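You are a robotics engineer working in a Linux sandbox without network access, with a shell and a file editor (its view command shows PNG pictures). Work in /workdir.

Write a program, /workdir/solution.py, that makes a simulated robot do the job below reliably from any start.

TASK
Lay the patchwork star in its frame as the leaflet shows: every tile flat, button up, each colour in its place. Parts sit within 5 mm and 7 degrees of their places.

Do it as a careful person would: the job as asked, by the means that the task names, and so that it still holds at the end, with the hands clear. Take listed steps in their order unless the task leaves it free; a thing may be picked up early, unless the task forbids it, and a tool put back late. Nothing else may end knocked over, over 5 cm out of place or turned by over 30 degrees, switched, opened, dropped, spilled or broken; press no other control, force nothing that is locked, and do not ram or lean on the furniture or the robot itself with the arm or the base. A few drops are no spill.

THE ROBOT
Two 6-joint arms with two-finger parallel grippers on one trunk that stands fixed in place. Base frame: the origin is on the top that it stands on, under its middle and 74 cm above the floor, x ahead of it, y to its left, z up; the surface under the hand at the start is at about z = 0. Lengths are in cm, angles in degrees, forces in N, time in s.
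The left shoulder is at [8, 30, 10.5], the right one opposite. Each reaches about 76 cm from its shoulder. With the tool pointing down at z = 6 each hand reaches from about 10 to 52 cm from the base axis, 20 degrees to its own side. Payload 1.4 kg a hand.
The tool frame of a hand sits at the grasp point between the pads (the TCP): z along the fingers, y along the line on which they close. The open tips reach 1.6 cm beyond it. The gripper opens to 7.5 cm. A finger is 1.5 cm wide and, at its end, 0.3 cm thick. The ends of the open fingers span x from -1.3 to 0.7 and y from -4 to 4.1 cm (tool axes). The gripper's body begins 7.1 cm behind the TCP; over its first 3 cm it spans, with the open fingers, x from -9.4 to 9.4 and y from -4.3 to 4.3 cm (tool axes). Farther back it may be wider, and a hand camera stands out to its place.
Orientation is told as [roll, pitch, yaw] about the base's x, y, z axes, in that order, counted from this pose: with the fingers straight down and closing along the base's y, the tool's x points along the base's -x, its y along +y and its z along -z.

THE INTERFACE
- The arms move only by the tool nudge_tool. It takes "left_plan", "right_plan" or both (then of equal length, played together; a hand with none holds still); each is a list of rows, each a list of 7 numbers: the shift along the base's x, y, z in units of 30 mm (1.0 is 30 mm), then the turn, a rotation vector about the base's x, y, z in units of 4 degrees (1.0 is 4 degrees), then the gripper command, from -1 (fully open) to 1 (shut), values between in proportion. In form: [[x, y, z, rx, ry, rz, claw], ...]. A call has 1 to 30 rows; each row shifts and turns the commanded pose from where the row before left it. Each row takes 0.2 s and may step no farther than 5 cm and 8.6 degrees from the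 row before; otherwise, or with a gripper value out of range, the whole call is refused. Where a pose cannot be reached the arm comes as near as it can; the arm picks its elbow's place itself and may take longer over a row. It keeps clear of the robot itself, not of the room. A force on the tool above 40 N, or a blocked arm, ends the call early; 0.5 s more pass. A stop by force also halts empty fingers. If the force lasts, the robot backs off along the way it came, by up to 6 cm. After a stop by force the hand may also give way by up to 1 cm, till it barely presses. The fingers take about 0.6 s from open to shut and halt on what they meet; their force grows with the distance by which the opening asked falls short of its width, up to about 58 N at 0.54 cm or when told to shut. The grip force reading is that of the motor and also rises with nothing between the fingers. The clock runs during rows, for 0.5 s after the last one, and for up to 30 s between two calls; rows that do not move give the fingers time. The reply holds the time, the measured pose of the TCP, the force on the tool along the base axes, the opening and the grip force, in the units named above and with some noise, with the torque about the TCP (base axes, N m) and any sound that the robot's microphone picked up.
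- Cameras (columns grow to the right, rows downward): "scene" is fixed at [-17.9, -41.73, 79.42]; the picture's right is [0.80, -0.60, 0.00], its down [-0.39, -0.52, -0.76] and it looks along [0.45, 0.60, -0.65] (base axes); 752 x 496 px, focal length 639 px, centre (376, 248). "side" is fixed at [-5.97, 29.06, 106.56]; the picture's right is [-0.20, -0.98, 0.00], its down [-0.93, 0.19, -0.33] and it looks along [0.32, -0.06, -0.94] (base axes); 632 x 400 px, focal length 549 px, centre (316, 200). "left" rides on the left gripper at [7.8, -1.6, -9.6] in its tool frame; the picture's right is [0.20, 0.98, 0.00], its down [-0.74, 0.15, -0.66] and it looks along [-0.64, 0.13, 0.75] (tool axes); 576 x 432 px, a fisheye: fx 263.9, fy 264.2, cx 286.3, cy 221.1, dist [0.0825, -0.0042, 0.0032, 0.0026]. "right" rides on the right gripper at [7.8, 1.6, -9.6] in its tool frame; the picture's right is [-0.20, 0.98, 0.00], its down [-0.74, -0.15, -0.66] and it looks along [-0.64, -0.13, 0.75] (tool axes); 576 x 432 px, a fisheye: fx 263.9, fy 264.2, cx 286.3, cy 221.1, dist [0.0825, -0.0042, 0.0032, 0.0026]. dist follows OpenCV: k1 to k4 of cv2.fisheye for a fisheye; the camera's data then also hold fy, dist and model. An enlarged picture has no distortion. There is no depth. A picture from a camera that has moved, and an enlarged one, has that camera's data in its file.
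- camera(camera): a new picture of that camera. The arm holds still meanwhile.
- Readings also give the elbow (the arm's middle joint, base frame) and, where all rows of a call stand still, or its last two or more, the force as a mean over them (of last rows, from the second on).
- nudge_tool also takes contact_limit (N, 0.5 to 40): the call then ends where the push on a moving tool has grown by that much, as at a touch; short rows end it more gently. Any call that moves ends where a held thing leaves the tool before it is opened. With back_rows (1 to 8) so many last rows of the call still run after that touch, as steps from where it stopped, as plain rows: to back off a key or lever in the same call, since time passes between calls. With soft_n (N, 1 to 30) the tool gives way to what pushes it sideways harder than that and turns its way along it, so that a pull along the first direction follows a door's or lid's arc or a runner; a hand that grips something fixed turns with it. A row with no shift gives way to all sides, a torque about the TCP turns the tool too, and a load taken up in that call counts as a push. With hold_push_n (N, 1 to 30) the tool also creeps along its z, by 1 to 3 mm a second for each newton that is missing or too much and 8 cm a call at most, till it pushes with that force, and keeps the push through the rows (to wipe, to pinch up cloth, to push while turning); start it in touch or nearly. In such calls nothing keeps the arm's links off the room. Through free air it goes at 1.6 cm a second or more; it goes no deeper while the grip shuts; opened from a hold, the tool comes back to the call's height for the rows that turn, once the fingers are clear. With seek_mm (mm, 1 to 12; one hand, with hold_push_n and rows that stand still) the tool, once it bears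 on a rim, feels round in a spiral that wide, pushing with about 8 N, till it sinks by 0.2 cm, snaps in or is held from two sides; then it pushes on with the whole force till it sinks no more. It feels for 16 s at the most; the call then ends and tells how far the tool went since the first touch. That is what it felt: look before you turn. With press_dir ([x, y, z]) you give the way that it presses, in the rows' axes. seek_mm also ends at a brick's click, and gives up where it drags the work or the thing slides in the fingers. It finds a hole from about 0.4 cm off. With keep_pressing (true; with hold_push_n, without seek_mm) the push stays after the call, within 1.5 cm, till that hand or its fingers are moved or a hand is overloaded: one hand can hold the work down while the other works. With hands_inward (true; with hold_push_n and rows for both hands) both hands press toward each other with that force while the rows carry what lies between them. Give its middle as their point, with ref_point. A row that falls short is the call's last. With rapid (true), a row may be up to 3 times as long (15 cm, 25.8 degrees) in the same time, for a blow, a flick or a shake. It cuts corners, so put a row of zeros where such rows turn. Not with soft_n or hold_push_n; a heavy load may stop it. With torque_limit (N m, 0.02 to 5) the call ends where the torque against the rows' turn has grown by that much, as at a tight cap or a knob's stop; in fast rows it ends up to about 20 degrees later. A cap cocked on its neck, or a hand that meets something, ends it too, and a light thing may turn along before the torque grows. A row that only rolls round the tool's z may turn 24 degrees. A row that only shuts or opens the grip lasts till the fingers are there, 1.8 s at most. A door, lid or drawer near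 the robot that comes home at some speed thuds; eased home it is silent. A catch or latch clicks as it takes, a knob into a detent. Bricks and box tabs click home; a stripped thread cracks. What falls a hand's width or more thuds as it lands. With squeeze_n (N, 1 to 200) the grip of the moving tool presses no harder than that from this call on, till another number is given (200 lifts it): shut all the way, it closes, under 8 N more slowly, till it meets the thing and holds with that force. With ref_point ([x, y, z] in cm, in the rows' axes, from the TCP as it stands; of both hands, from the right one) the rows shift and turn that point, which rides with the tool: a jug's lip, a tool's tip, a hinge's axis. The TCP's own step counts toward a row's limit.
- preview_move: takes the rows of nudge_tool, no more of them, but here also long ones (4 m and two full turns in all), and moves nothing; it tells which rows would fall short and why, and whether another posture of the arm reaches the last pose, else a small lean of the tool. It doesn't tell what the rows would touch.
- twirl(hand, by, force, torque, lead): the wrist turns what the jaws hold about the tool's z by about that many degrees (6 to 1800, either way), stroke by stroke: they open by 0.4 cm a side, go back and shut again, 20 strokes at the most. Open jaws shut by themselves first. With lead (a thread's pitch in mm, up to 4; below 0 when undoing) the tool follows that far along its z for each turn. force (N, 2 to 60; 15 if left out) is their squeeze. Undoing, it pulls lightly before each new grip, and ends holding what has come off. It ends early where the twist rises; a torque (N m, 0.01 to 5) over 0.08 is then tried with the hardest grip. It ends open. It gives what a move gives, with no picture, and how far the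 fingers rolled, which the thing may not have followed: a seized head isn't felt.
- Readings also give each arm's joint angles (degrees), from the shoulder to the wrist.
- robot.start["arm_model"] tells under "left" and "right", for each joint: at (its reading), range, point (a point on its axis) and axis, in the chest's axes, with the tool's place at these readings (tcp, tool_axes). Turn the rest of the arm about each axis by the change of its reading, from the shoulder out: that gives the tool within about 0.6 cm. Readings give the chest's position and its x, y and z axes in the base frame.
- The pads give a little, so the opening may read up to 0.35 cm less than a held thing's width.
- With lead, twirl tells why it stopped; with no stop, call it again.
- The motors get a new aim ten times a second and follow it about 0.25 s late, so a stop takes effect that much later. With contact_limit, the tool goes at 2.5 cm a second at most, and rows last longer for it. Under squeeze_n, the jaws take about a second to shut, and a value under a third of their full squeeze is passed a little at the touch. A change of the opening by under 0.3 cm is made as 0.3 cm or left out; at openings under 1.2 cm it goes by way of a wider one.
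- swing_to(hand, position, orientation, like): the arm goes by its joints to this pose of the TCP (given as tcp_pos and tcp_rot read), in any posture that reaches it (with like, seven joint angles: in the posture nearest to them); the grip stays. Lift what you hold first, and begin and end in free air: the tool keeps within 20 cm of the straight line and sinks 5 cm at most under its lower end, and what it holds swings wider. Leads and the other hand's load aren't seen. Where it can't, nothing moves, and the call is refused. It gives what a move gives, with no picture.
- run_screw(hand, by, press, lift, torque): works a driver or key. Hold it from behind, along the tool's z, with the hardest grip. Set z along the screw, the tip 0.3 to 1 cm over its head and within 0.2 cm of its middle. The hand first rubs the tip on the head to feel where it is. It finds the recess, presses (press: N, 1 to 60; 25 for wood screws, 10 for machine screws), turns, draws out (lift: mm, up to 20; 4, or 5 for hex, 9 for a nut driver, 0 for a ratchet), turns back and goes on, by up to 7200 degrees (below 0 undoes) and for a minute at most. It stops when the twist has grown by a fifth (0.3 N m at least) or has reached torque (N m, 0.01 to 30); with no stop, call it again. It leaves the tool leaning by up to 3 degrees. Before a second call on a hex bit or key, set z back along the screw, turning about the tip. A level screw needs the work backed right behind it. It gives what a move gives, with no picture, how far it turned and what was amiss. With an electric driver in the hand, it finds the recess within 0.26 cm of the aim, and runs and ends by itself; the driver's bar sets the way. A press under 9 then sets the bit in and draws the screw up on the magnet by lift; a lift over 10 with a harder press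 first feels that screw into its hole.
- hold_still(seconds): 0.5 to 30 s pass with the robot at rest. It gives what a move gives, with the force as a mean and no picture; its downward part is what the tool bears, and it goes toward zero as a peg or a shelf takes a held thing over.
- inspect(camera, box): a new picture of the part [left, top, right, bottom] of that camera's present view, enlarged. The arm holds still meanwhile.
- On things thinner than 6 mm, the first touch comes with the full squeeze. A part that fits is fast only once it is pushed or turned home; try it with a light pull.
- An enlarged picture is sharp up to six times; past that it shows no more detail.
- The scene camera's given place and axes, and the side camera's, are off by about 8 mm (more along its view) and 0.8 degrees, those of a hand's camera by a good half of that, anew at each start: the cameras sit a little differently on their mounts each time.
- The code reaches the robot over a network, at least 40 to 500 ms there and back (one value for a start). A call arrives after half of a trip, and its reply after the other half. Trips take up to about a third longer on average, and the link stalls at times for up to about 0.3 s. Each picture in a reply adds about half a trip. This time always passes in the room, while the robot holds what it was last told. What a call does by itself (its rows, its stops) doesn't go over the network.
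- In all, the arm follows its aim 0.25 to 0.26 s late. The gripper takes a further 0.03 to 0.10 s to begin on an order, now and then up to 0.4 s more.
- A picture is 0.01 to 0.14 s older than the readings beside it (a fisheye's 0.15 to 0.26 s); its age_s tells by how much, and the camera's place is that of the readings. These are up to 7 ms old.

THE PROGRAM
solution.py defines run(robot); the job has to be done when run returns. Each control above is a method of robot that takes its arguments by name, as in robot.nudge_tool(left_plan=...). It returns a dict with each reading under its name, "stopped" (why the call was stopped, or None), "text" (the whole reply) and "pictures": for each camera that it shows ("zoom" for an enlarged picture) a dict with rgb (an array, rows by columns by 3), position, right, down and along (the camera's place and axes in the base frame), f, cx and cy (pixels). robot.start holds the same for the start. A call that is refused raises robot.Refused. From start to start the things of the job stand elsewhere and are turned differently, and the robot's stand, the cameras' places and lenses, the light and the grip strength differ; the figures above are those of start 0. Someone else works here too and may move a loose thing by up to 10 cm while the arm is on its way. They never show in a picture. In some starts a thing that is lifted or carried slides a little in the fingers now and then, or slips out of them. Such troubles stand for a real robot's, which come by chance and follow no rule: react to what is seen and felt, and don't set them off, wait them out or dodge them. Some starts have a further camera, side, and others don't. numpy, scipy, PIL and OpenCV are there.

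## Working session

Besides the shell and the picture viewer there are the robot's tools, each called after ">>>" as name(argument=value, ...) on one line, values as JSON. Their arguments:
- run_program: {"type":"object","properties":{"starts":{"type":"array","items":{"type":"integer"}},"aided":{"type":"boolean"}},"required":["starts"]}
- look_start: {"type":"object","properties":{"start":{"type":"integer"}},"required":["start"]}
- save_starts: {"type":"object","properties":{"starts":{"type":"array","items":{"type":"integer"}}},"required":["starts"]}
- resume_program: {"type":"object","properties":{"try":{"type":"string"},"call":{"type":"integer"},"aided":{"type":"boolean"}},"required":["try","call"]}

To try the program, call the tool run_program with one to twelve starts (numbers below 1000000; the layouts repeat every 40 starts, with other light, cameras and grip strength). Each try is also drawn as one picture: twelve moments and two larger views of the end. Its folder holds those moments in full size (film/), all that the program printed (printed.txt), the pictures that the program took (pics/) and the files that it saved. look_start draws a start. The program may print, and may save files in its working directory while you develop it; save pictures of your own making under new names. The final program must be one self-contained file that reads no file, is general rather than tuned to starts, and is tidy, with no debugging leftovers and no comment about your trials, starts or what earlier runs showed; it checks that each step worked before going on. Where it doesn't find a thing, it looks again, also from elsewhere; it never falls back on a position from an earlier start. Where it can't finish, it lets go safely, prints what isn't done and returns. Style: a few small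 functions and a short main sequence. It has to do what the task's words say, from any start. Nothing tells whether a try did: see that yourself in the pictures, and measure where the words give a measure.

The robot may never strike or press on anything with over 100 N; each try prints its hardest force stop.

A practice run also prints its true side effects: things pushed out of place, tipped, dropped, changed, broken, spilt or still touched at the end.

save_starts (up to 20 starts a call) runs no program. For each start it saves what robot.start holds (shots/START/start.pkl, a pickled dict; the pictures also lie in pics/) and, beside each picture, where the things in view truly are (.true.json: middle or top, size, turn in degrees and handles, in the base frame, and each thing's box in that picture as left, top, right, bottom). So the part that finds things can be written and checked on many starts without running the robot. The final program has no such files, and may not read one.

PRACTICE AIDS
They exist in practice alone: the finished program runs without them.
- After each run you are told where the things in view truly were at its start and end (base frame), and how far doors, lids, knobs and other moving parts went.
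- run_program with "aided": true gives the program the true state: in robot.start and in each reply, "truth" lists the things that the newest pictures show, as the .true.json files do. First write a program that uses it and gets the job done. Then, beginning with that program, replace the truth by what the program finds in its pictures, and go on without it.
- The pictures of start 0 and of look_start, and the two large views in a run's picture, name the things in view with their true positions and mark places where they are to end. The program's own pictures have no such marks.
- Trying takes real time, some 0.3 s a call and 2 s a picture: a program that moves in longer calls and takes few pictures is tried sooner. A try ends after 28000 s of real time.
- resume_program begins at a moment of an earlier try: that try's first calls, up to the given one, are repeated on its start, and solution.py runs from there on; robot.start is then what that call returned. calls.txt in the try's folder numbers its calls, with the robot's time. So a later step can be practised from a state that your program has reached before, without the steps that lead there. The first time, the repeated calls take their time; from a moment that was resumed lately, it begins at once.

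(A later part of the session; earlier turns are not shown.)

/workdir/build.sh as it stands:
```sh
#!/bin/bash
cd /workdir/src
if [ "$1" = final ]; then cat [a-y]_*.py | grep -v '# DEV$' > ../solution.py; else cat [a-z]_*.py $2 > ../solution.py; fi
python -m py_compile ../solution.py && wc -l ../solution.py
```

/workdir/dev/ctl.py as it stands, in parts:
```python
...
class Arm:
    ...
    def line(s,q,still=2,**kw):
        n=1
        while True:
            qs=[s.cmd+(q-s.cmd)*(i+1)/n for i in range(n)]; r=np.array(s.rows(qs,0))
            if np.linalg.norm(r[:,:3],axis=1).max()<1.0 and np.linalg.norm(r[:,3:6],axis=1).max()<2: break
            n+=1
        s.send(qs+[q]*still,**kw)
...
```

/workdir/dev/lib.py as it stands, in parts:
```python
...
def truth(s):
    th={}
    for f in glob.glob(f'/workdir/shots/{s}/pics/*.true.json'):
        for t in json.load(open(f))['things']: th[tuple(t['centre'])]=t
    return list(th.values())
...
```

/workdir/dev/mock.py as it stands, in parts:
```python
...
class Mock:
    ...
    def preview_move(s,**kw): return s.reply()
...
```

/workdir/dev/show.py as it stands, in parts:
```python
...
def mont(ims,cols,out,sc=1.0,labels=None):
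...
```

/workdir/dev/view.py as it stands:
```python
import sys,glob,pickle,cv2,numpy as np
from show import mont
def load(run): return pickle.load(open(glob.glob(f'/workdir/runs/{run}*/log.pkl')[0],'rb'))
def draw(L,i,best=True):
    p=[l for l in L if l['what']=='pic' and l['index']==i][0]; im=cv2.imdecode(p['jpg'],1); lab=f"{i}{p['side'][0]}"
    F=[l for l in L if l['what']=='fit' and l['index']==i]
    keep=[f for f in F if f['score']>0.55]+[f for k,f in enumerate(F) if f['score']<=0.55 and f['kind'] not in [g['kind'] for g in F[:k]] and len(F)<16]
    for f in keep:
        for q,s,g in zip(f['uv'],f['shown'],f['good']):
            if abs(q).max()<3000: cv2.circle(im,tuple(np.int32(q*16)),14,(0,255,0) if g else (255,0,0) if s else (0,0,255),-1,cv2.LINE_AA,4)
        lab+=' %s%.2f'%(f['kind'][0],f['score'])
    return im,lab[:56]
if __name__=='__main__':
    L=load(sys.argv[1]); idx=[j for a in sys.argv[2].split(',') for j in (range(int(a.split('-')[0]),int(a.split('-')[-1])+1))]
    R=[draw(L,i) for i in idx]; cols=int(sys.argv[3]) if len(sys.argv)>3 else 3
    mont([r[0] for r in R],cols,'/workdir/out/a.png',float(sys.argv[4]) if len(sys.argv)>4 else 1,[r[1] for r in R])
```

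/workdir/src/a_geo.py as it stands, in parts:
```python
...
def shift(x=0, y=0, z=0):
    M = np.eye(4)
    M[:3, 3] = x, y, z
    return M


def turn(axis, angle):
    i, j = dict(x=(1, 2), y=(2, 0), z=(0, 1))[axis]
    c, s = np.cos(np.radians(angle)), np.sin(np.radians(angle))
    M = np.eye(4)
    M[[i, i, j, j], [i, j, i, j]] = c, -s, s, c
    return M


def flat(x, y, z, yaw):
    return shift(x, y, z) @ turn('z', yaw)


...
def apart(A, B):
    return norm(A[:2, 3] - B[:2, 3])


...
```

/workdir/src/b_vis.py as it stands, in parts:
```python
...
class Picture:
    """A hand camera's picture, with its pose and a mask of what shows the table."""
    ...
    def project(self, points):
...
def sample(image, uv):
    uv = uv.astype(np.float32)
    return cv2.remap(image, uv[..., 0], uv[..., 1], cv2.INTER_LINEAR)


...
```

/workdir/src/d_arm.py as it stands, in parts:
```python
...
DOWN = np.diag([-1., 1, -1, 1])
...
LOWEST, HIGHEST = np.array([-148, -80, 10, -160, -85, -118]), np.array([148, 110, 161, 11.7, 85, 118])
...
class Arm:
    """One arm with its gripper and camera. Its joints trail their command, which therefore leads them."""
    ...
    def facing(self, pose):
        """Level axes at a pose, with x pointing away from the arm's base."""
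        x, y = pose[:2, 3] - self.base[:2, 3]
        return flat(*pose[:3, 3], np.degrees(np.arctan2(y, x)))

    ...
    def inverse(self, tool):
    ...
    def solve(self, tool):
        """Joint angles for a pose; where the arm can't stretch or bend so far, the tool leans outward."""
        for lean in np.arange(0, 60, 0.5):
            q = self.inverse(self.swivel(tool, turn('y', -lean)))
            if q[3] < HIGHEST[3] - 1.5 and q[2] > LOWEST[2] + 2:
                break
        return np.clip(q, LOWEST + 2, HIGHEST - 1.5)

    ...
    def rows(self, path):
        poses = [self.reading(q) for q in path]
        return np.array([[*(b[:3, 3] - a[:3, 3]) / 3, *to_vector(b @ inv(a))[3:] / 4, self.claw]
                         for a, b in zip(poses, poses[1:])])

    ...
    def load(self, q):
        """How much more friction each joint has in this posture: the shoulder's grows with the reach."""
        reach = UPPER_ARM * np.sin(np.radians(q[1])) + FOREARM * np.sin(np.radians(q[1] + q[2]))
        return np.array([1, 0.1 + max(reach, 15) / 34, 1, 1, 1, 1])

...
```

View /workdir/runs/013_start22/film.png

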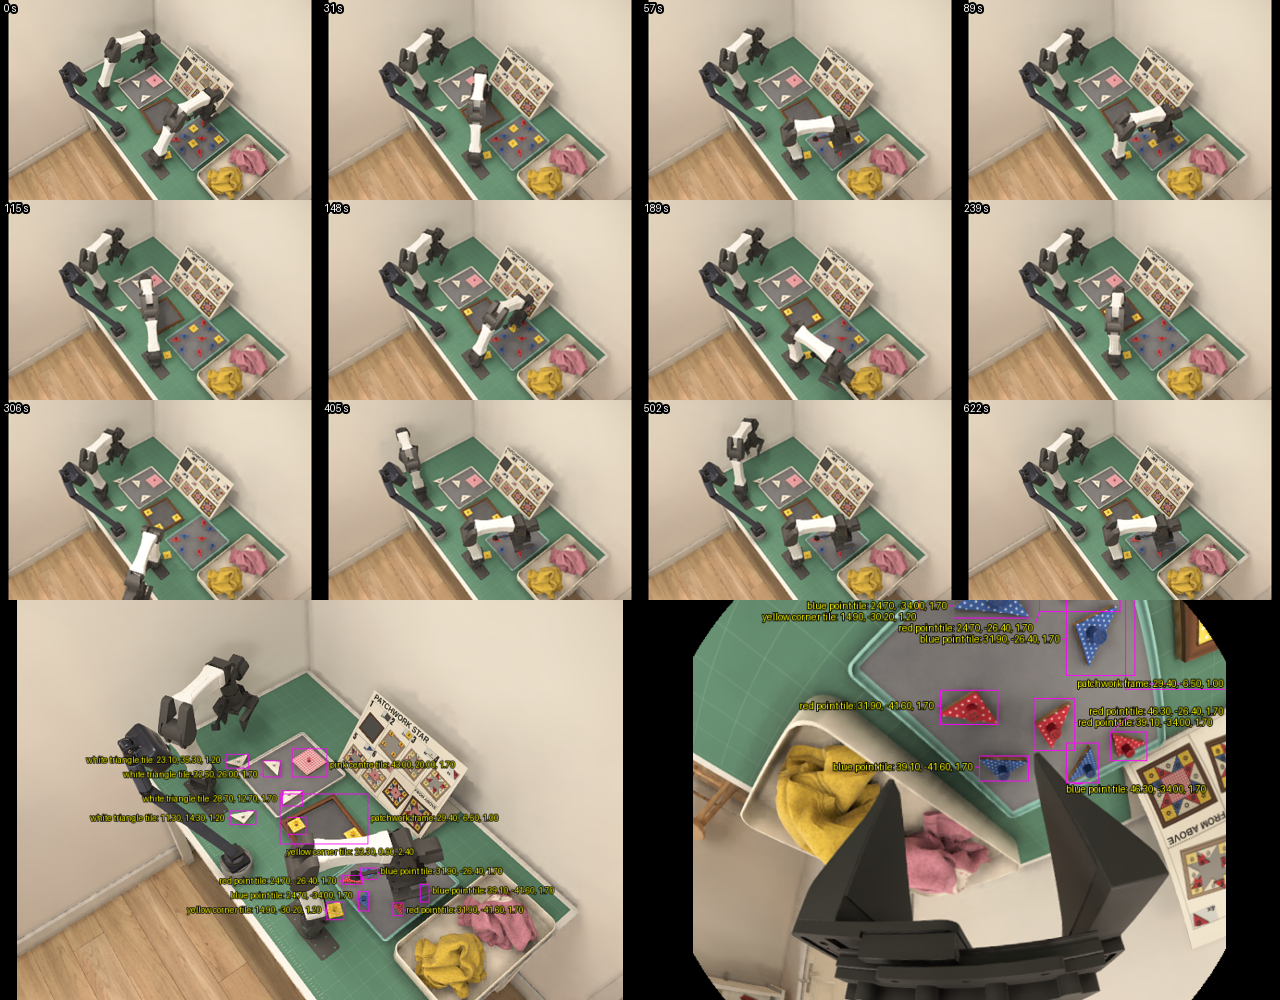

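```bash
cd /workdir/dev; cat show.py; cat > m1.py <<'EOF'
import sys,cv2,glob
from show import mont
S=list(map(int,sys.argv[2].split(',')))
ims=[cv2.imread(glob.glob(f'/workdir/shots/{s}/pics/*{sys.argv[1]}.png')[0])[...,::-1].copy() for s in S]
mont(ims,int(sys.argv[3]),'/workdir/out/a.png',float(sys.argv[4]),[str(s) for s in S])
EOF
python m1.py scene 0,7,11,22,29,35 3 0.85; ls /workdir/shots; python - <<'EOF'
import pickle,glob,numpy as np
np.set_printoptions(suppress=True,precision=2,linewidth=200)
n=0
for s in range(40):
    d=pickle.load(open(f'/workdir/shots/{s}/start.pkl','rb')); p=d['pictures']['scene']; n+='side' in d['pictures']
    if s<12: print(s,list(d['pictures']),np.array(p['position']),np.array(p['along']),p['f'],p['rgb'].shape,p.get('dist'),p.get('model'))
print(n)
EOF
```

```text
import pickle,sys,cv2,numpy as np
def mont(ims,cols,out,sc=1.0,labels=None):
    h=max(i.shape[0] for i in ims); w=max(i.shape[1] for i in ims)
    t=[]
    for k,i in enumerate(ims):
        c=np.zeros((h,w,3),np.uint8); c[:i.shape[0],:i.shape[1]]=i[:,:,::-1]
        if sc!=1: c=cv2.resize(c,None,fx=sc,fy=sc,interpolation=cv2.INTER_AREA if sc<1 else cv2.INTER_CUBIC)
        if labels: cv2.putText(c,str(labels[k]),(4,18),0,0.55,(255,0,255),2)
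        t.append(c)
    while len(t)%cols: t.append(np.zeros_like(t[0]))
    cv2.imwrite(out,np.vstack([np.hstack(t[i:i+cols]) for i in range(0,len(t),cols)]))
0
1
10
11
12
13
14
15
16
17
18
19
2
20
21
22
23
24
25
26
27
28
29
3
30
31
32
33
34
35
36
37
38
39
4
5
6
7
8
9
0 ['scene', 'right', 'left', 'side'] [-17.9  -41.73  79.42] [ 0.45  0.6  -0.65] 639.1 (496, 752, 3) None None
1 ['scene', 'right', 'left', 'side'] [-8.95 47.64 86.32] [ 0.41 -0.46 -0.79] 534.8 (496, 752, 3) None None
2 ['scene', 'right', 'left', 'side'] [ 5.68 49.34 91.16] [ 0.25 -0.48 -0.84] 481.4 (496, 752, 3) None None
3 ['scene', 'right', 'left', 'side'] [  7.77  28.29 109.7 ] [ 0.18 -0.05 -0.98] 631.7 (496, 752, 3) None None
4 ['scene', 'right', 'left', 'side'] [ 42.09 -45.7   90.51] [-0.2   0.63 -0.75] 553.8 (496, 752, 3) None None
5 ['scene', 'right', 'left', 'side'] [ 24.58 -39.73  96.75] [-0.01  0.61 -0.79] 559.7 (496, 752, 3) None None
6 ['scene', 'right', 'left', 'side'] [ 4.17 52.07 87.22] [ 0.2  -0.54 -0.82] 507.0 (496, 752, 3) None None
7 ['scene', 'right', 'left', 'side'] [-21.68 -34.28  84.75] [ 0.45  0.56 -0.7 ] 681.4 (496, 752, 3) None None
8 ['scene', 'right', 'left', 'side'] [-14.27  50.79  87.29] [ 0.42 -0.38 -0.82] 478.0 (496, 752, 3) None None
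9 ['scene', 'right', 'left', 'side'] [-2.62 53.06 84.35] [ 0.29 -0.56 -0.78] 497.6 (496, 752, 3) None None
10 ['scene', 'right', 'left', 'side'] [-33.46 -35.72  78.69] [ 0.53  0.58 -0.62] 681.4 (496, 752, 3) None None
11 ['scene', 'right', 'left', 'side'] [-8.33 45.79 86.83] [ 0.35 -0.47 -0.81] 517.1 (496, 752, 3) None None
40
```

View /workdir/out/a.png

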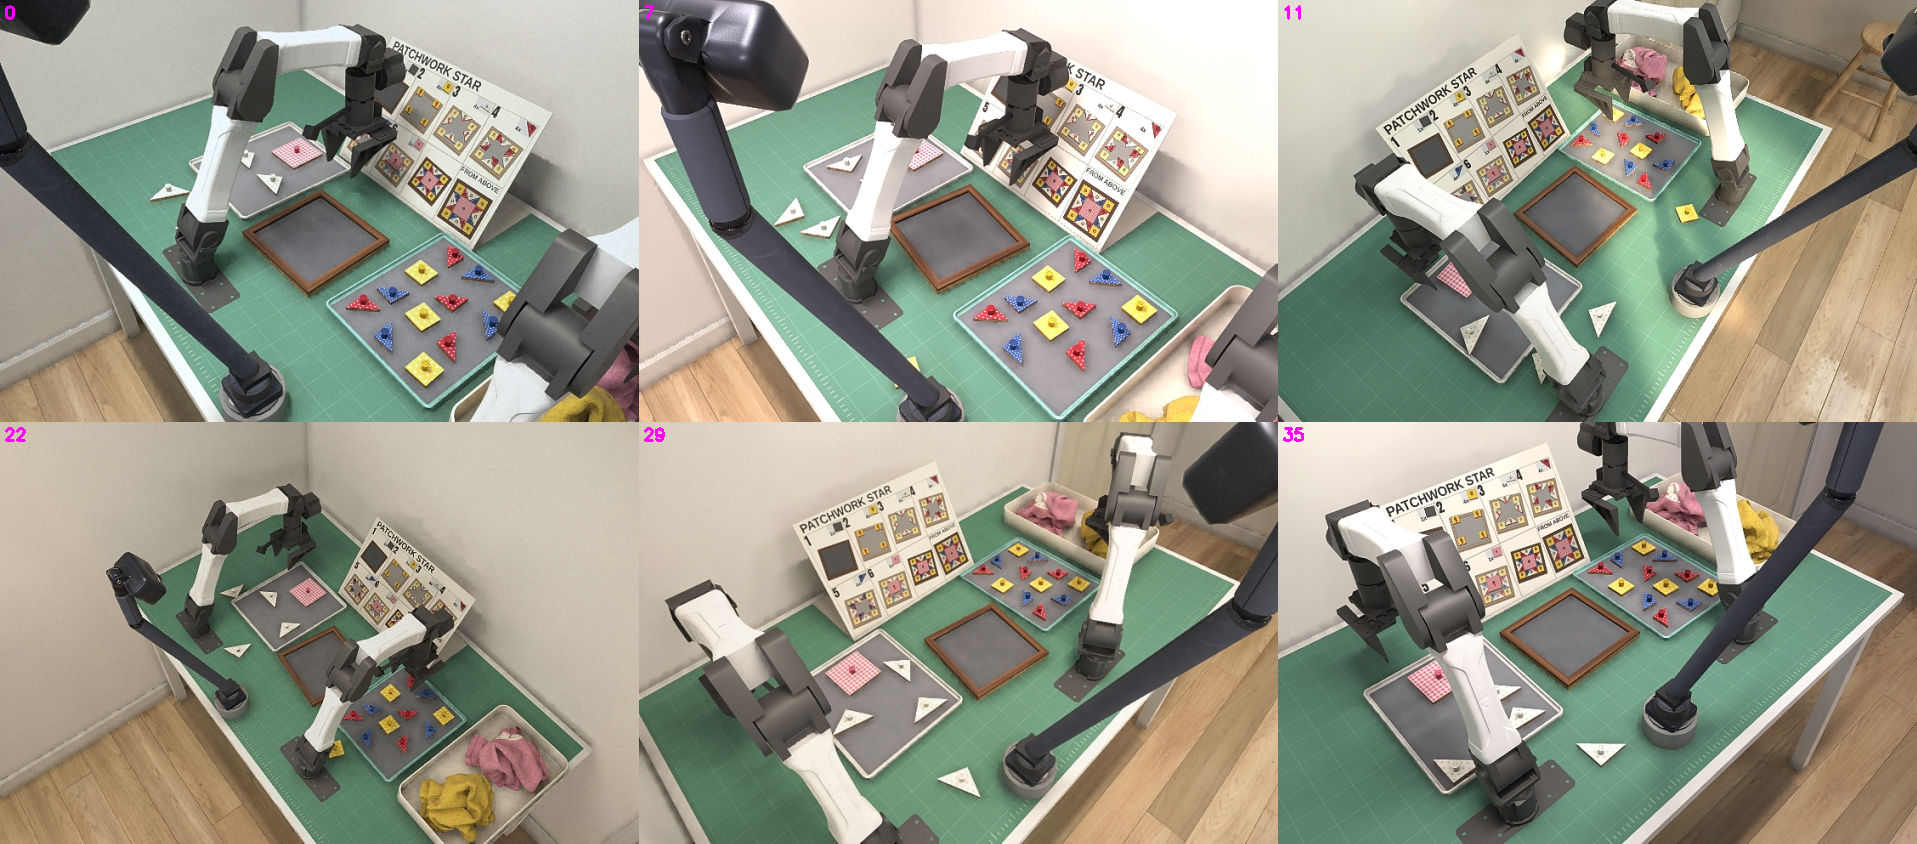

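```bash
cd /workdir/dev; cat > m2.py <<'EOF'
from lib import *
import sys
ims=[];lab=[]
allp=[]
for s in range(40):
    T=truth(s); F=[t for t in T if 'frame' in t['name']][0]['centre']
    for t in T:
        if 'frame' not in t['name']: allp.append((s,t['name'].split()[0],*t['centre'][:2],t['centre'][0]-F[0],t['centre'][1]-F[1]))
import collections
print(collections.Counter(p[1] for p in allp))
for k in set(p[1] for p in allp):
    A=np.array([p[2:] for p in allp if p[1]==k]); print(k,A.min(0),A.max(0))
for s in map(int,sys.argv[1].split(',')):
    d=pickle.load(open(f'/workdir/shots/{s}/start.pkl','rb')); pic=Picture(d['pictures'][sys.argv[2]])
    T=truth(s); F=[t for t in T if 'frame' in t['name']][0]['centre']
    xs=np.arange(80,-20,-1/3.2); ys=np.arange(100,-100,-1/3.2)+F[1]
    G=np.stack(np.meshgrid(xs,ys,[0],indexing='ij'),-1)[:,:,0]
    im=np.uint8(sample(pic.rgb,pic.project(G)))
    for y in range(-80,81,20): cv2.line(im,(int((100-y)*3.2),0),(int((100-y)*3.2),320),(255,0,255),1)
    for x in range(0,61,20): cv2.line(im,(0,int((80-x)*3.2)),(640,int((80-x)*3.2)),(255,0,255),1)
    ims.append(im); lab.append(f'{s} {F[0]:.0f},{F[1]:.0f}')
mont(ims,3,'/workdir/out/a.png',1,lab)
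EOF
python m2.py 0,7,11,22,29,35,3,4,34,14,17,26 scene
```

```text
Counter({'red': 160, 'blue': 160, 'white': 160, 'yellow': 80, 'pink': 40})
white [  3.7  -0.6 -26.4  13.2] [36.4 67.8  9.3 45.1]
pink [37.3 10.   7.9 25.7] [43.  55.  15.9 28.8]
blue [ 19.7 -51.6 -10.4 -35.9] [ 46.3   8.6  19.2 -17.6]
red [ 19.7 -51.6 -10.4 -35.9] [ 46.3   8.6  19.2 -17.6]
yellow [  2.4 -51.6 -25.9 -35.3] [ 31.9  11.4   4.8 -15.4]
```

View /workdir/out/a.png

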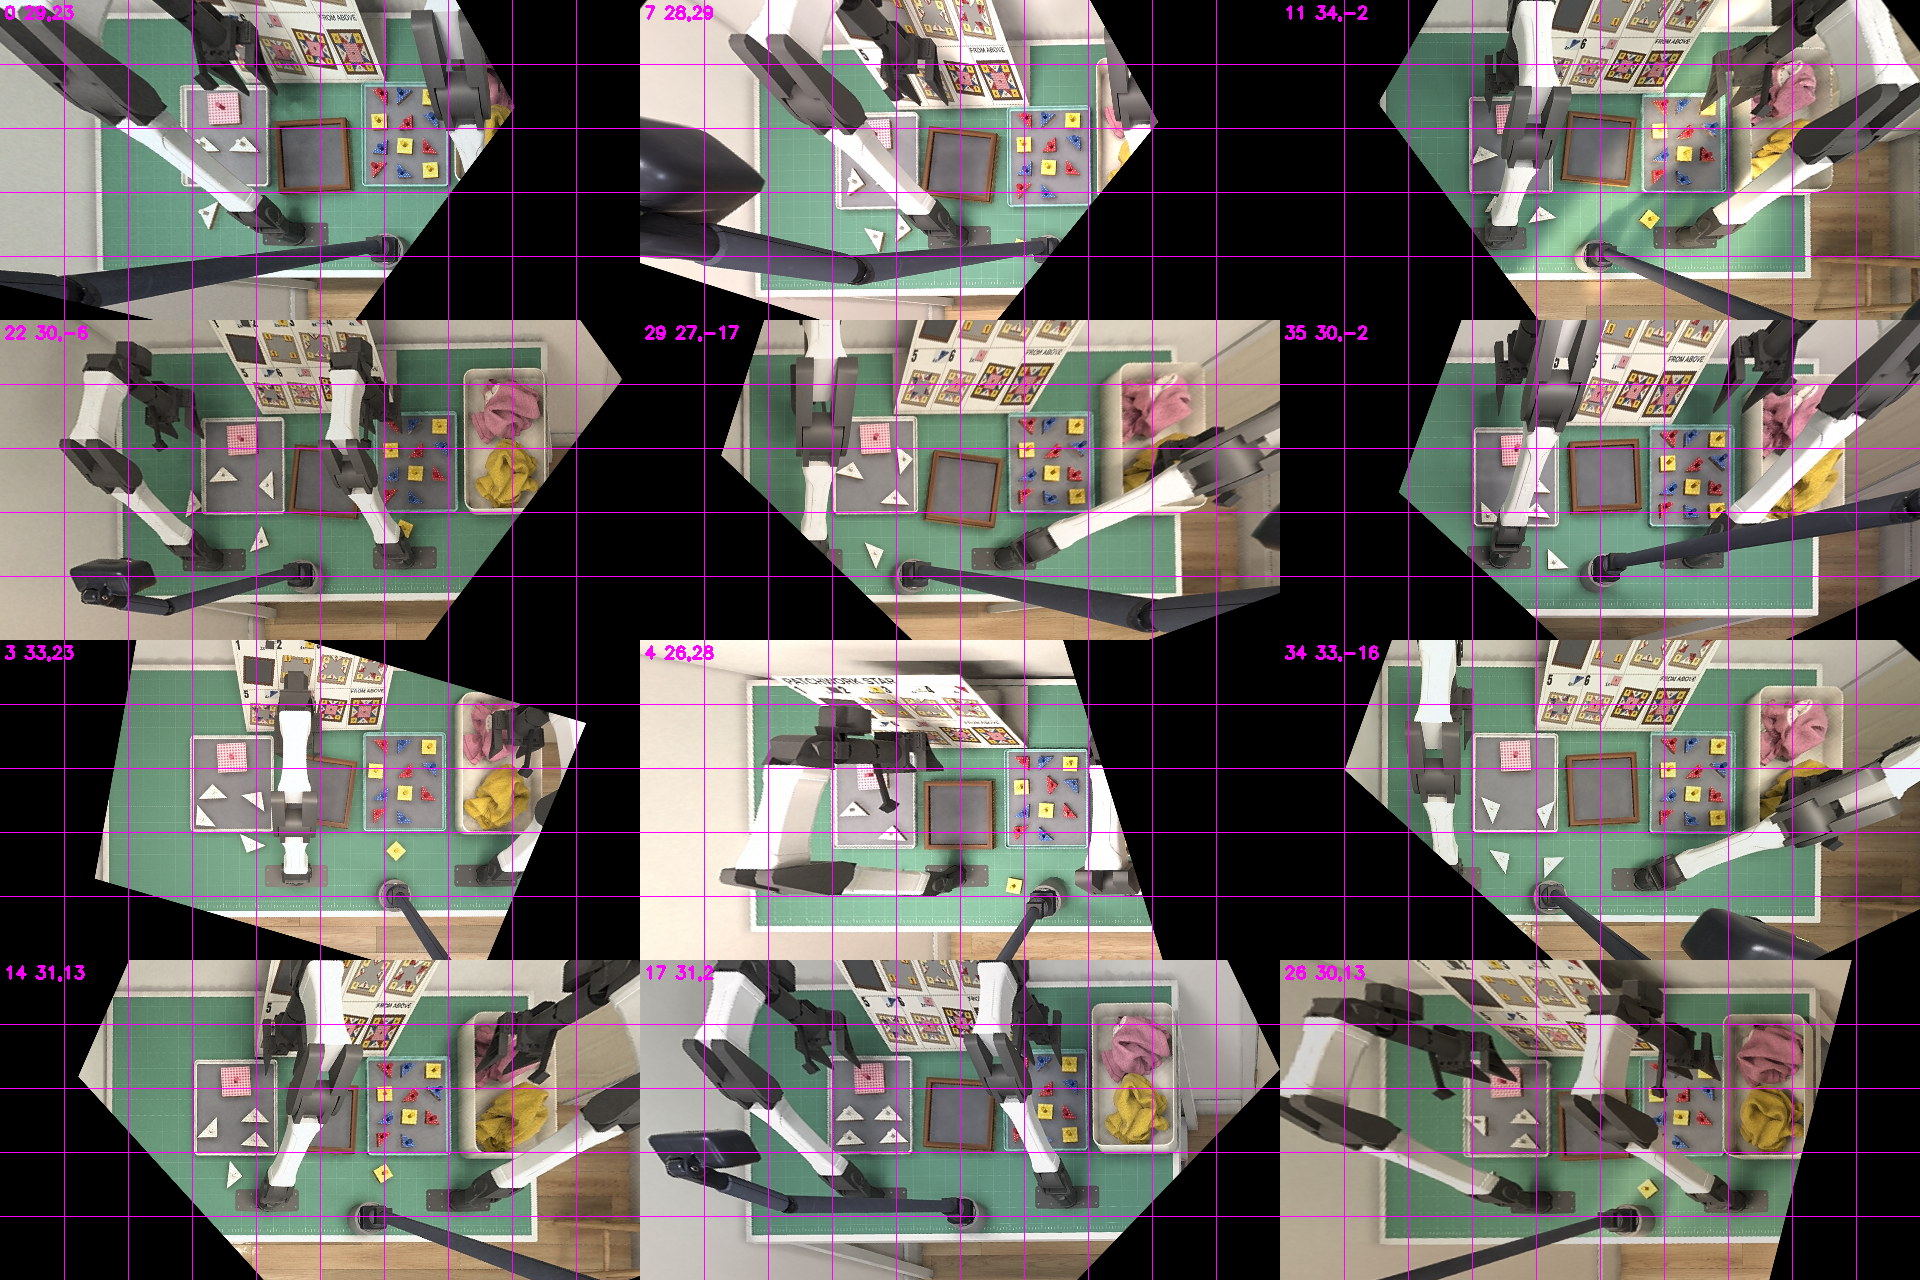

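```bash
cd /workdir; for s in 11 34 35 9 2 3 4; do echo "== $s"; grep -B4 -E "TROUBLE" runs/013_start$s/log.txt | grep -v -E "still|^--" | cut -c1-210 | head -34; done
```

```text
== 11
[63 p8 t84] plan right 2.07 tried 5 lean -15 [ 10.14 -18.27   0.23 136.21] [-13.79   8.76 -19.24]
[67 p9 t96] hover [ 10.97 -18.01   0.14  -1.04   2.29 135.36] 0.84 off 0.87 False
[71 p10 t101] pregrasp [ 10.83 -17.97   0.08  -1.12   2.38 135.11] 0.58 bias -0.01
[89 p10 t137] plan right 0.07 tried 1 lean 0 [  9.62 -48.9    0.16  29.94] [-23.34   3.2  -19.15]
[92 p11 t141] TROUBLE the yellow tile is no longer where it lay
[96 p12 t145] plan right 0.10 tried 1 lean 0 [  9.64 -48.99   0.45  31.83] [-24.39   4.96 -16.27]
[99 p13 t154] TROUBLE the yellow tile is no longer where it lay
[103 p14 t158] plan right 0.10 tried 1 lean 0 [  9.37 -48.89   0.52  31.82] [-23.36   4.57 -15.87]
[106 p15 t168] TROUBLE the yellow tile is no longer where it lay
[110 p16 t171] plan right 0.10 tried 1 lean 0 [  9.35 -48.95   0.51  31.79] [-23.51   4.67 -15.77]
[113 p17 t180] TROUBLE the yellow tile is no longer where it lay
[422 p96 t654] plan left 4.21 tried 9 lean -30 [ 16.    29.58   0.29 103.9 ] [-6.96 -8.06 10.25]
[426 p97 t670] hover [ 16.63  29.53   0.2    1.77   0.33 104.32] 1.00 off 0.63 False
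[430 p98 t674] pregrasp [ 16.72  29.5    0.17   2.     0.08 104.58] 0.77 bias -0.00
[443 p98 t703] EXTRA None ["left hand out of reach, approached as far as the arm can:row 2 (row 2: the arm would meet the robot's body; short by 0.7 cm and 0.0 degrees)"]
[445 p98 t703] TROUBLE the left arm was held up (None)
== 34
[565 p160 t811] seat ('blue', 2) [ 0.07 -0.1   0.06  0.29 -0.62  0.2 ] -0.11 True
[569 p161 t817] frame right [ 32.94 -16.21   0.1   -0.     0.     2.86] 0.86 tilt [-1.55  1.26]
[569 p161 t817] laid y0:0.05 y3:-0.02 y2:-0.09 y1:-0.02 w1:-0.07 w2:-0.06 w0:0.06 r0:-0.16 w3:0.06 r3:-0.07 r1:-0.17 r2:-0.03 b1:-0.07 b3:0.02 b0:-0.05 b2:-0.11
[575 p162 t830] plan left 0.69 tried 1 lean 0 [42.55  9.38  0.59 93.33] [-7.76  0.65  2.77]
[578 p163 t836] TROUBLE the pink tile is no longer where it lay
[596 p168 t860] plan right 3.37 tried 1 lean 16 [34.7  13.77  0.51  1.55] [-12.33  -1.08  -9.91]
[600 p169 t870] hover [34.67 15.18  1.13  1.08 -0.3   0.61] 0.92 off 1.42 False
[605 p170 t875] pregrasp [34.48 15.23  1.29  1.42 -0.3   0.81] 0.80 bias -0.02
[612 p171 t889] TROUBLE the pink tile is not to be seen in the hand
[732 p200 t1065] held [-0.25  0.04 -2.76  9.96 14.98 64.15] 0.48
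[733 p201 t1065] frame left [ 32.58 -17.3    0.71   0.    -0.     4.44] 0.66 tilt [-0.34  2.91]
[733 p201 t1065] seat ('pink', 0) [ 0.57 -0.16  0.89 -2.76 -1.48  1.59] -0.00 False
[733 p201 t1065] TROUBLE the pink tile does not go into its place
== 35
[327 p61 t381] plan left 2.90 tried 37 lean -15 [   5.33   15.53    0.36 -135.93] [-10.24  -1.5   -0.36]
[330 p62 t398] hover [   6.01   15.01    1.     -1.32    0.88 -135.6 ] 0.78 off 0.85 False
[335 p63 t403] pregrasp [   5.75   14.76    1.     -1.43    0.82 -135.07] 0.57 bias -0.00
[338 p63 t407] EXTRA None ["left hand out of reach, approached as far as the arm can:row 2 (row 2: the arm would meet the robot's body; short by 0.5 cm and 1.0 degrees)"]
[340 p63 t407] TROUBLE the left arm was held up (None)
[435 p75 t510] frame left [30.12 -0.6   0.39  0.   -0.   -0.15] 0.89 tilt [ 2.   -4.57]
[435 p75 t510] laid y3:0.17 y2:-0.15 y1:-0.09 y0:0.04 w1:-0.07 w0:0.08
[438 p76 t515] search [12. 16.] [0, 2, 4, 4, 1]
[441 p76 t524] plan right 0.55 tried 1 lean 0 [24.17 -1.59  0.66 89.51] [-21.48   1.4  -51.91]
[445 p77 t532] TROUBLE the white tile is no longer where it lay
[484 p87 t599] seat ('white', 3) [-0.16  0.27  0.22 -0.84 -0.05  0.04] -0.27 True
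[488 p88 t604] frame left [30.65 -0.4   0.09  0.   -0.   -0.06] 0.85 tilt [ 1.06 -4.45]
[488 p88 t604] laid y3:0.11 y2:0.02 y1:-0.07 y0:-0.14 w1:0.02 w0:0.08 w3:-0.15
[489 p88 t604] plan left 1.08 tried 1 lean 8 [ 28.26  13.6   -0.19 164.23] [-51.95 -47.57 -27.82]
[492 p89 t612] TROUBLE the white tile is no longer where it lay
[497 p90 t625] frame right [29.7  -1.17  0.1  -0.   -0.    2.33] 0.95 tilt [-1.95  3.  ]
[497 p90 t625] laid y3:0.07 y2:0.02 y1:-0.04 y0:-0.03 w1:-0.03 w0:0.10 w3:-0.03
[518 p95 t670] TROUBLE a white tile is out of reach
== 9
[407 p115 t652] frame right [24.59 -2.69  0.27 -0.    0.    6.16] 0.85 tilt [-1.16 -0.55]
[407 p115 t652] laid y3:-0.05 y2:-0.05 y1:-0.01 y0:0.01 w0:0.07 w3:-0.00 w1:0.00 w2:-0.05 r1:-0.09 r0:-0.09 r3:0.11 r2:-0.04
[410 p116 t658] search [  4. -16.] [0, 0, 0, 3, 1]
[412 p116 t661] EXTRA None ["right hand out of reach, approached as far as the arm can:row 5 (row 5: the arm would meet the robot's body; short by 2.1 cm and 5.0 degrees)"]
[414 p116 t661] TROUBLE the right arm was held up (None)
[444 p125 t709] seat ('blue', 3) [ 0.16  0.07 -0.08 -1.16  0.27 -0.27] -0.12 True
[448 p126 t715] frame right [24.52 -2.53  0.32 -0.    0.    6.21] 0.85 tilt [-1.12 -0.43]
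[448 p126 t715] laid y3:-0.05 y2:-0.05 y1:-0.01 y0:0.05 w0:0.04 w3:-0.01 w1:-0.00 w2:-0.05 r1:-0.08 r0:-0.09 r3:0.10 r2:-0.10 b3:-0.02
[449 p126 t715] plan right 0.14 tried 1 lean 0 [ 42.26 -28.9    0.36 176.43] [-13.07   0.75 -17.99]
[452 p127 t721] TROUBLE the blue tile is no longer where it lay
== 2
[472 p125 t730] frame right [30.69  2.26  0.44  0.   -0.    0.71] 0.79 tilt [-0.93  0.07]
[472 p125 t730] laid y2:-0.10 y3:0.01 y1:0.17 y0:0.01 w0:-0.03 w1:0.05 w3:0.05 w2:-0.02 r1:-0.20 r2:-0.06 r0:0.05 r3:-0.03
[479 p126 t748] search [ 4. 12.] [0, 0, 0, 3, 1]
[481 p126 t751] EXTRA None ["left hand out of reach, approached as far as the arm can:row 2 (row 2: the arm would meet the robot's body; short by 0.5 cm and 0.0 degrees)"]
[483 p126 t751] TROUBLE the left arm was held up (None)
== 3
[585 p154 t957] laid y2:-0.10 y3:0.13 y1:-0.11 y0:-0.01 w0:0.00 w1:-0.13 w2:-0.03 w3:0.05 r2:-0.00 r1:-0.15 r0:-0.06 r3:-0.07 b3:-0.03 b2:-0.05 b1:-0.03
[592 p155 t974] plan right 1.49 tried 1 lean 0 [ 47.69  -2.61   0.44 174.93] [  0.8    1.1  -93.36]
[596 p156 t983] hover [ 47.26  -2.47   0.91   0.11  -0.96 176.22] 0.91 off 0.46 False
[600 p157 t987] pregrasp [ 47.41  -2.49   1.01  -0.26  -0.92 176.13] 0.92 bias 0.02
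[603 p157 t993] TROUBLE the fingers do not get to the blue tile
== 4
[176 p37 t344] search [ 40. -16.] [1, 4, 4, 4, 1]
[179 p37 t354] plan left 2.52 tried 1 lean 0 [40.59 -6.31  0.54  2.51] [  6.34  -0.58 -96.62]
[183 p38 t365] hover [41.07 -7.41  0.45 -0.89 -0.88 -3.93] 0.68 off 1.20 False
[188 p39 t372] pregrasp [40.98 -7.6   0.7  -0.45 -0.28 -4.71] 0.70 bias 0.05
[191 p39 t379] TROUBLE the fingers do not get to the yellow tile
[410 p97 t780] frame left [25.06 27.73  0.03 -0.    0.   -1.95] 0.91 tilt [0.89 0.75]
[410 p97 t780] laid y0:0.04 y1:-0.01 y3:0.06 y2:0.03 w3:-0.01 w1:0.03 w0:-0.00 w2:0.11 r3:0.01
[411 p97 t780] plan left 0.74 tried 1 lean 0 [34.16 -0.9   0.46 47.07] [-6.85 -0.8  31.49]
[414 p98 t787] hover [34.72 -1.24  0.52 -1.18 -0.26 47.44] 0.85 off 0.65 False
[418 p99 t792] TROUBLE the red tile is not under the fingers
```

```bash
cd /workdir/dev; cat > pk.py <<'EOF'
import sys,view
from show import mont
R=[]
for a in sys.argv[1].split():
    s,idx=a.split(':'); L=view.load(s if '_' in s else sys.argv[4]+'_start'+s+'/')
    for i in [j for b in idx.split(',') for j in range(int(b.split('-')[0]),int(b.split('-')[-1])+1)]:
        im,lab=view.draw(L,i); R.append((im,s[-2:]+' '+lab))
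mont([r[0] for r in R],int(sys.argv[2]),'/workdir/out/a.png',float(sys.argv[3]),[r[1] for r in R])
EOF
sed -i "s#glob.glob(f'/workdir/runs/{run}\*/log.pkl')\[0\]#(glob.glob(f'/workdir/runs/{run}/log.pkl') or glob.glob(f'/workdir/runs/{run}*/log.pkl'))[0]#" view.py
python pk.py "11:11,12 34:163,164,169,170,171,200 35:77,89 9:127 4:99" 4 0.8 013; grep -E "p1[6-9][0-9] |p20[0-9] |p21" ../runs/013_start34/log.txt | grep -v -E "still|laid" | cut -c1-150 | tail -62
```

```text
[83 p21 t144] held [  -0.15    0.     -2.99    0.08   -0.02 -105.07] 0.81
[565 p160 t811] frame right [ 33.1  -16.28  -0.01  -0.    -0.     2.64] 0.82 tilt [-2.03  2.08]
[565 p160 t811] seat ('blue', 2) [ 0.07 -0.1   0.06  0.29 -0.62  0.2 ] -0.11 True
[569 p161 t817] frame right [ 32.94 -16.21   0.1   -0.     0.     2.86] 0.86 tilt [-1.55  1.26]
[575 p162 t830] plan left 0.69 tried 1 lean 0 [42.55  9.38  0.59 93.33] [-7.76  0.65  2.77]
[578 p163 t836] TROUBLE the pink tile is no longer where it lay
[596 p168 t860] plan right 3.37 tried 1 lean 16 [34.7  13.77  0.51  1.55] [-12.33  -1.08  -9.91]
[600 p169 t870] hover [34.67 15.18  1.13  1.08 -0.3   0.61] 0.92 off 1.42 False
[605 p170 t875] pregrasp [34.48 15.23  1.29  1.42 -0.3   0.81] 0.80 bias -0.02
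[612 p171 t889] TROUBLE the pink tile is not to be seen in the hand
[623 p172 t910] frame right [ 32.89 -16.26   0.13   0.     0.     2.65] 0.88 tilt [-1.69  1.32]
[641 p177 t936] plan left 3.66 tried 1 lean 16 [34.56 15.33  3.02  0.66] [-30.38  -6.32 -31.22]
[644 p178 t940] hover [34.84 14.06  0.67  0.33 -0.04  1.97] 0.87 off 1.30 False
[648 p179 t944] pregrasp [34.75 14.07  0.58  0.09 -0.03  2.03] 0.81 bias -0.01
[655 p180 t958] held [-0.31  0.05 -2.6   9.86 15.11 59.72] 0.64
[656 p181 t958] frame left [ 32.59 -17.43   0.54  -0.     0.     4.16] 0.84 tilt [-0.23  2.48]
[661 p183 t964] held [-0.25  0.02 -2.83  8.79 15.18 60.03] 0.60
[661 p183 t964] frame left [ 32.56 -17.45   0.7    0.    -0.     4.23] 0.77 tilt [-0.29  2.57]
[672 p184 t984] held [-0.09  0.04 -2.82  7.01 11.28 61.68] 0.54
[673 p185 t984] frame left [ 32.46 -17.52   0.47  -0.     0.     4.21] 0.78 tilt [-0.12  2.53]
[673 p185 t984] seat ('pink', 0) [ 0.26 -0.2   0.53 -4.24 -2.51  1.23] -0.00 False
[677 p186 t990] held [-0.09  0.03 -2.81  6.73 10.84 61.58] 0.64
[678 p187 t990] frame left [ 32.5  -17.34   0.42   0.    -0.     4.23] 0.86 tilt [-0.21  2.45]
[681 p188 t994] frame left [ 32.55 -17.5    0.65  -0.     0.     4.16] 0.85 tilt [-0.17  2.64]
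[692 p189 t1011] held [-0.26  0.03 -2.77  9.55 15.88 62.32] 0.72
[693 p190 t1011] frame left [ 32.78 -17.23   0.53   0.    -0.     4.58] 0.79 tilt [-0.19  2.53]
[693 p190 t1011] seat ('pink', 0) [-0.08 -0.61  0.74 -0.73  0.24  0.52] 0.00 False
[697 p191 t1016] held [-0.38  0.1  -2.4  11.8  16.15 62.37] 0.50
[698 p192 t1016] frame left [ 32.55 -17.31   0.58   0.    -0.     4.29] 0.79 tilt [-0.27  2.63]
[702 p194 t1020] held [-0.33  0.02 -2.75 10.78 17.57 62.41] 0.72
[702 p194 t1020] frame left [ 32.5  -17.41   0.61  -0.     0.     4.3 ] 0.74 tilt [-0.24  2.68]
[713 p195 t1037] held [-0.32  0.04 -2.76 10.78 17.31 62.7 ] 0.64
[714 p196 t1037] frame left [ 32.73 -17.21   0.69  -0.     0.     4.49] 0.77 tilt [-0.1   2.79]
[714 p196 t1037] seat ('pink', 0) [-0.22 -0.54  0.83 -0.68 -0.94 -0.28] 0.00 False
[718 p197 t1043] held [-0.33  0.03 -2.75 10.88 17.32 62.72] 0.70
[719 p198 t1043] frame left [ 32.73 -17.18   0.54  -0.     0.     4.55] 0.85 tilt [0.02 2.65]
[724 p199 t1050] frame left [ 32.77 -17.16   0.84   0.    -0.     4.59] 0.80 tilt [-0.08  2.7 ]
[732 p200 t1065] held [-0.25  0.04 -2.76  9.96 14.98 64.15] 0.48
[733 p201 t1065] frame left [ 32.58 -17.3    0.71   0.    -0.     4.44] 0.66 tilt [-0.34  2.91]
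[733 p201 t1065] seat ('pink', 0) [ 0.57 -0.16  0.89 -2.76 -1.48  1.59] -0.00 False
[733 p201 t1065] TROUBLE the pink tile does not go into its place
[751 p202 t1098] frame right [ 33.05 -16.15   0.1   -0.    -0.     2.91] 0.90 tilt [-1.6   1.65]
[771 p207 t1128] plan right 3.39 tried 1 lean 16 [34.56 14.15  0.55  2.07] [-12.63  -1.14  -9.77]
[775 p208 t1138] hover [34.12 15.16  1.16  0.92  0.03  1.5 ] 0.90 off 1.10 False
[780 p209 t1143] pregrasp [33.84 15.31  1.33  1.21 -0.02  1.71] 0.79 bias -0.04
[788 p210 t1158] held [ -0.21   0.    -3.19  -6.13  14.95 -44.82] 0.68
[789 p211 t1158] frame right [ 33.01 -16.02   0.18   0.    -0.     2.98] 0.84 tilt [-1.84  1.91]
[792 p212 t1162] frame right [ 32.98 -16.03   0.19  -0.    -0.     3.04] 0.80 tilt [-2.03  2.13]
[801 p213 t1174] held [ -0.23   0.03  -3.17  -5.9   15.24 -45.27] 0.79
[802 p214 t1174] frame right [ 33.01 -16.02   0.27   0.     0.     3.04] 0.80 tilt [-2.19  2.18]
[802 p214 t1174] seat ('pink', 0) [ 0.    0.13 -0.05  0.    0.05 -0.17] -0.00 True
[806 p215 t1180] frame right [ 32.96 -15.94   0.35  -0.    -0.     3.24] 0.87 tilt [-1.82  1.91]
[809 p216 t1183] frame right [ 32.83 -16.05   0.14  -0.     0.     2.82] 0.89 tilt [-1.37  1.29]
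```

View /workdir/out/a.png

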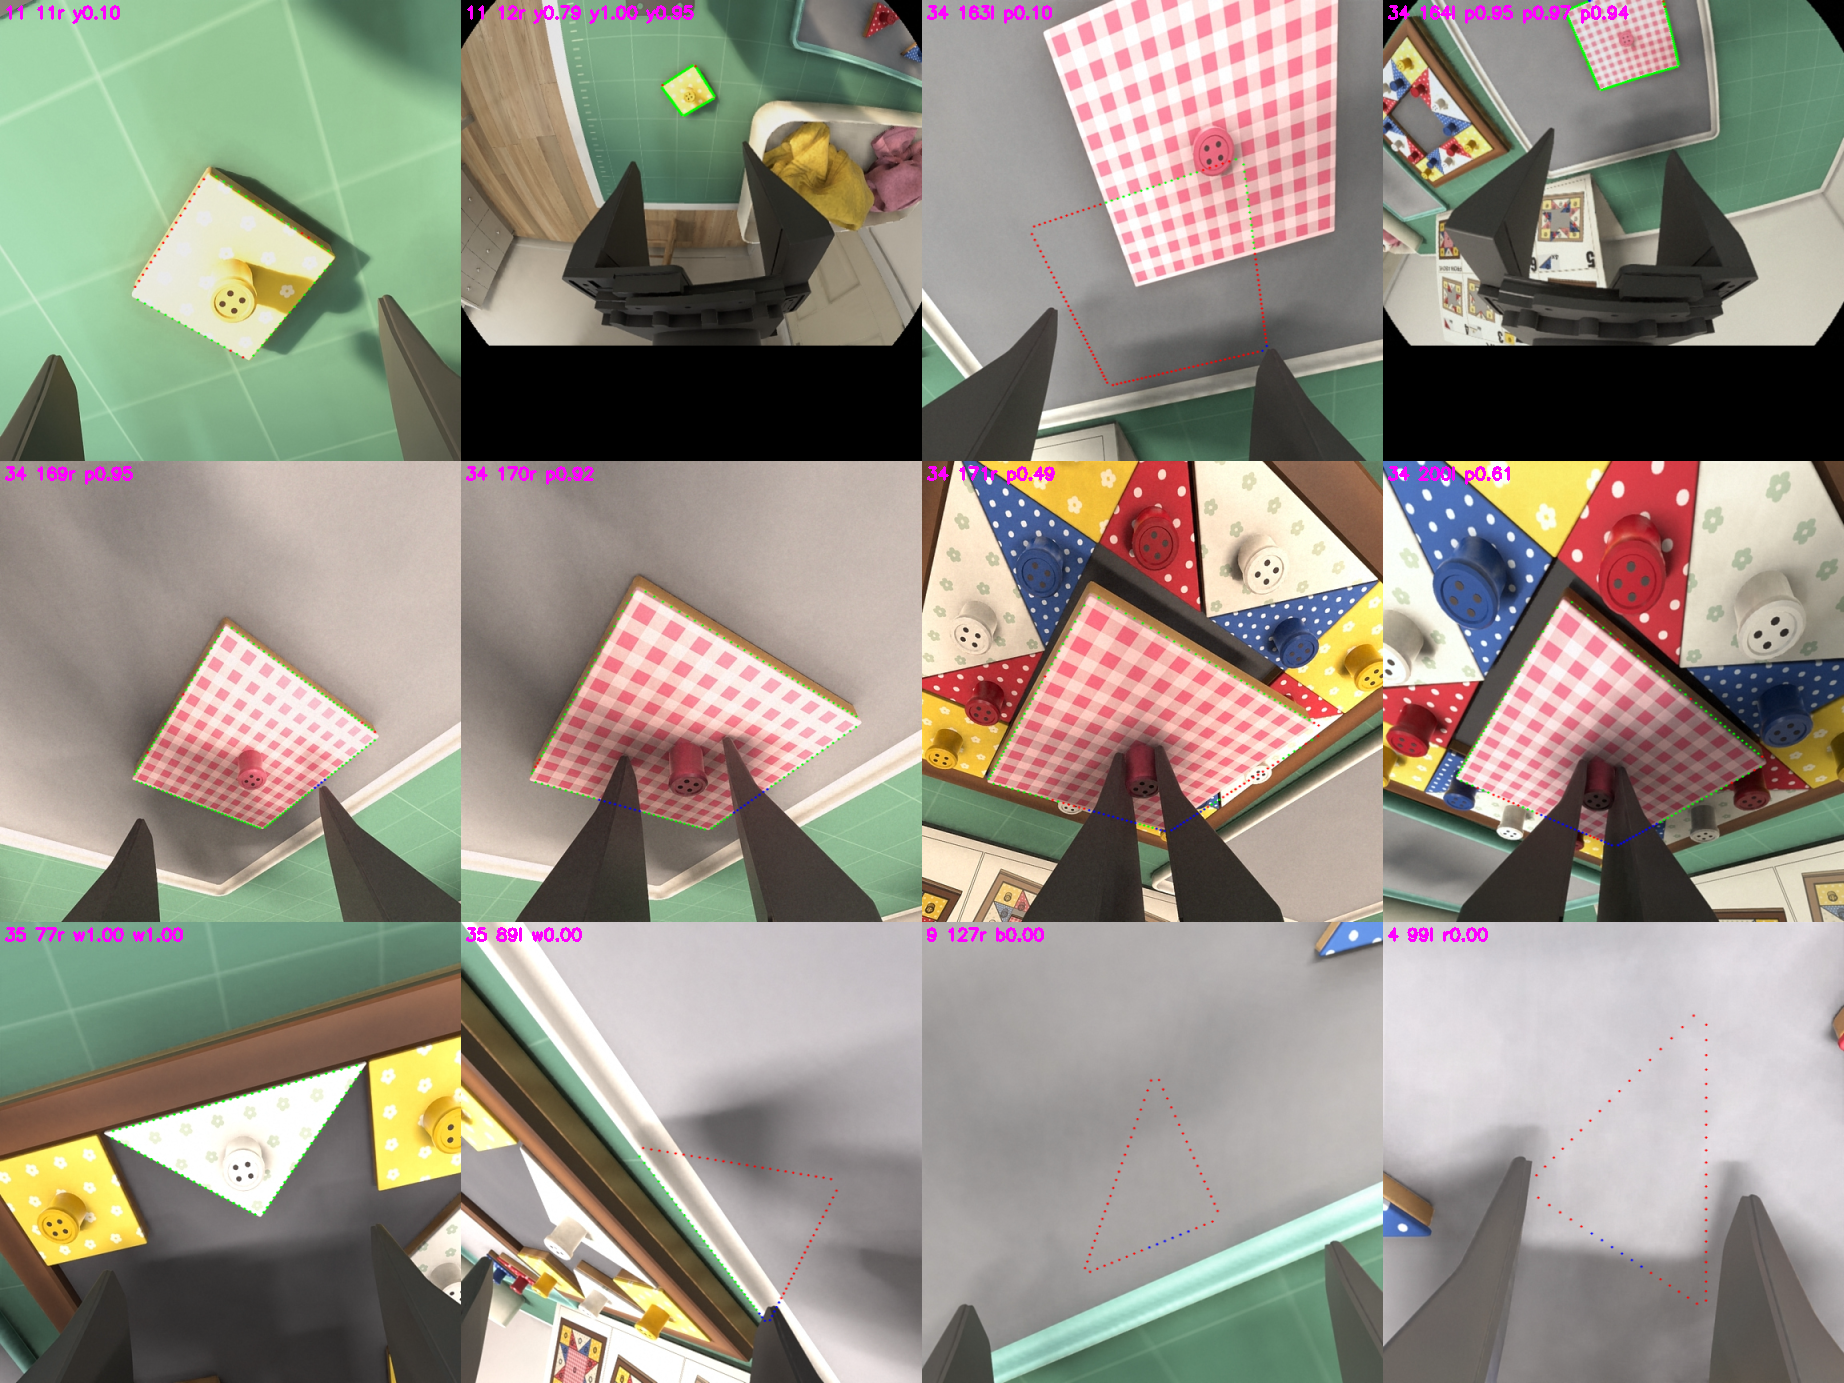

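```bash
cd /workdir/dev; cat > probe.py <<'EOF'

def run(robot):
    arm = Arm(robot, 'left'); out = []
    def probe(tag, poses):
        qs = [arm.inverse(M) for M in poses]
        ok = [(np.minimum(q - LOWEST, HIGHEST - q) > 1).all() for q in qs]
        n = ok.index(False) if False in ok else len(ok)
        if n < 3: return
        up = arm.solve(shift(z=16 - poses[0][2, 3]) @ poses[0])
        path = list(np.linspace(arm.command, up, 5)) + qs[:n]
        text = robot.preview_move(left_plan=arm.rows(path).tolist())['text']
        out.append((tag, poses[:n], text))
        if len(out) % 60 == 1: print(tag, text[:500])
    for phi, z, lean, roll in product((80, 45, 0), (1, 6, 12), (0, 16, 30), range(-105, 106, 30)):
        poses = []
        for r in np.arange(22, 3, -0.8):
            P = flat(0, 0, z, phi) @ shift(r)
            if apart(P, arm.base) < 15: continue
            poses.append(arm.facing(P) @ turn('y', -lean) @ turn('z', roll) @ DOWN)
        probe(('mast', phi, z, lean, roll), poses)
    for z, lean, roll in product((1, 6, 12), (0, -15, -30), range(-105, 106, 30)):
        probe(('base', 0, z, lean, roll), [shift(6 + r, 30, z) @ turn('y', -lean) @ turn('z', roll) @ DOWN for r in np.arange(22, 3, -0.8)])
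    pickle.dump(out, open('probe.pkl', 'wb')); print(len(out))
EOF
cd ..; ./build.sh dev ../dev/probe.py
```

```text
1182 ../solution.py
```

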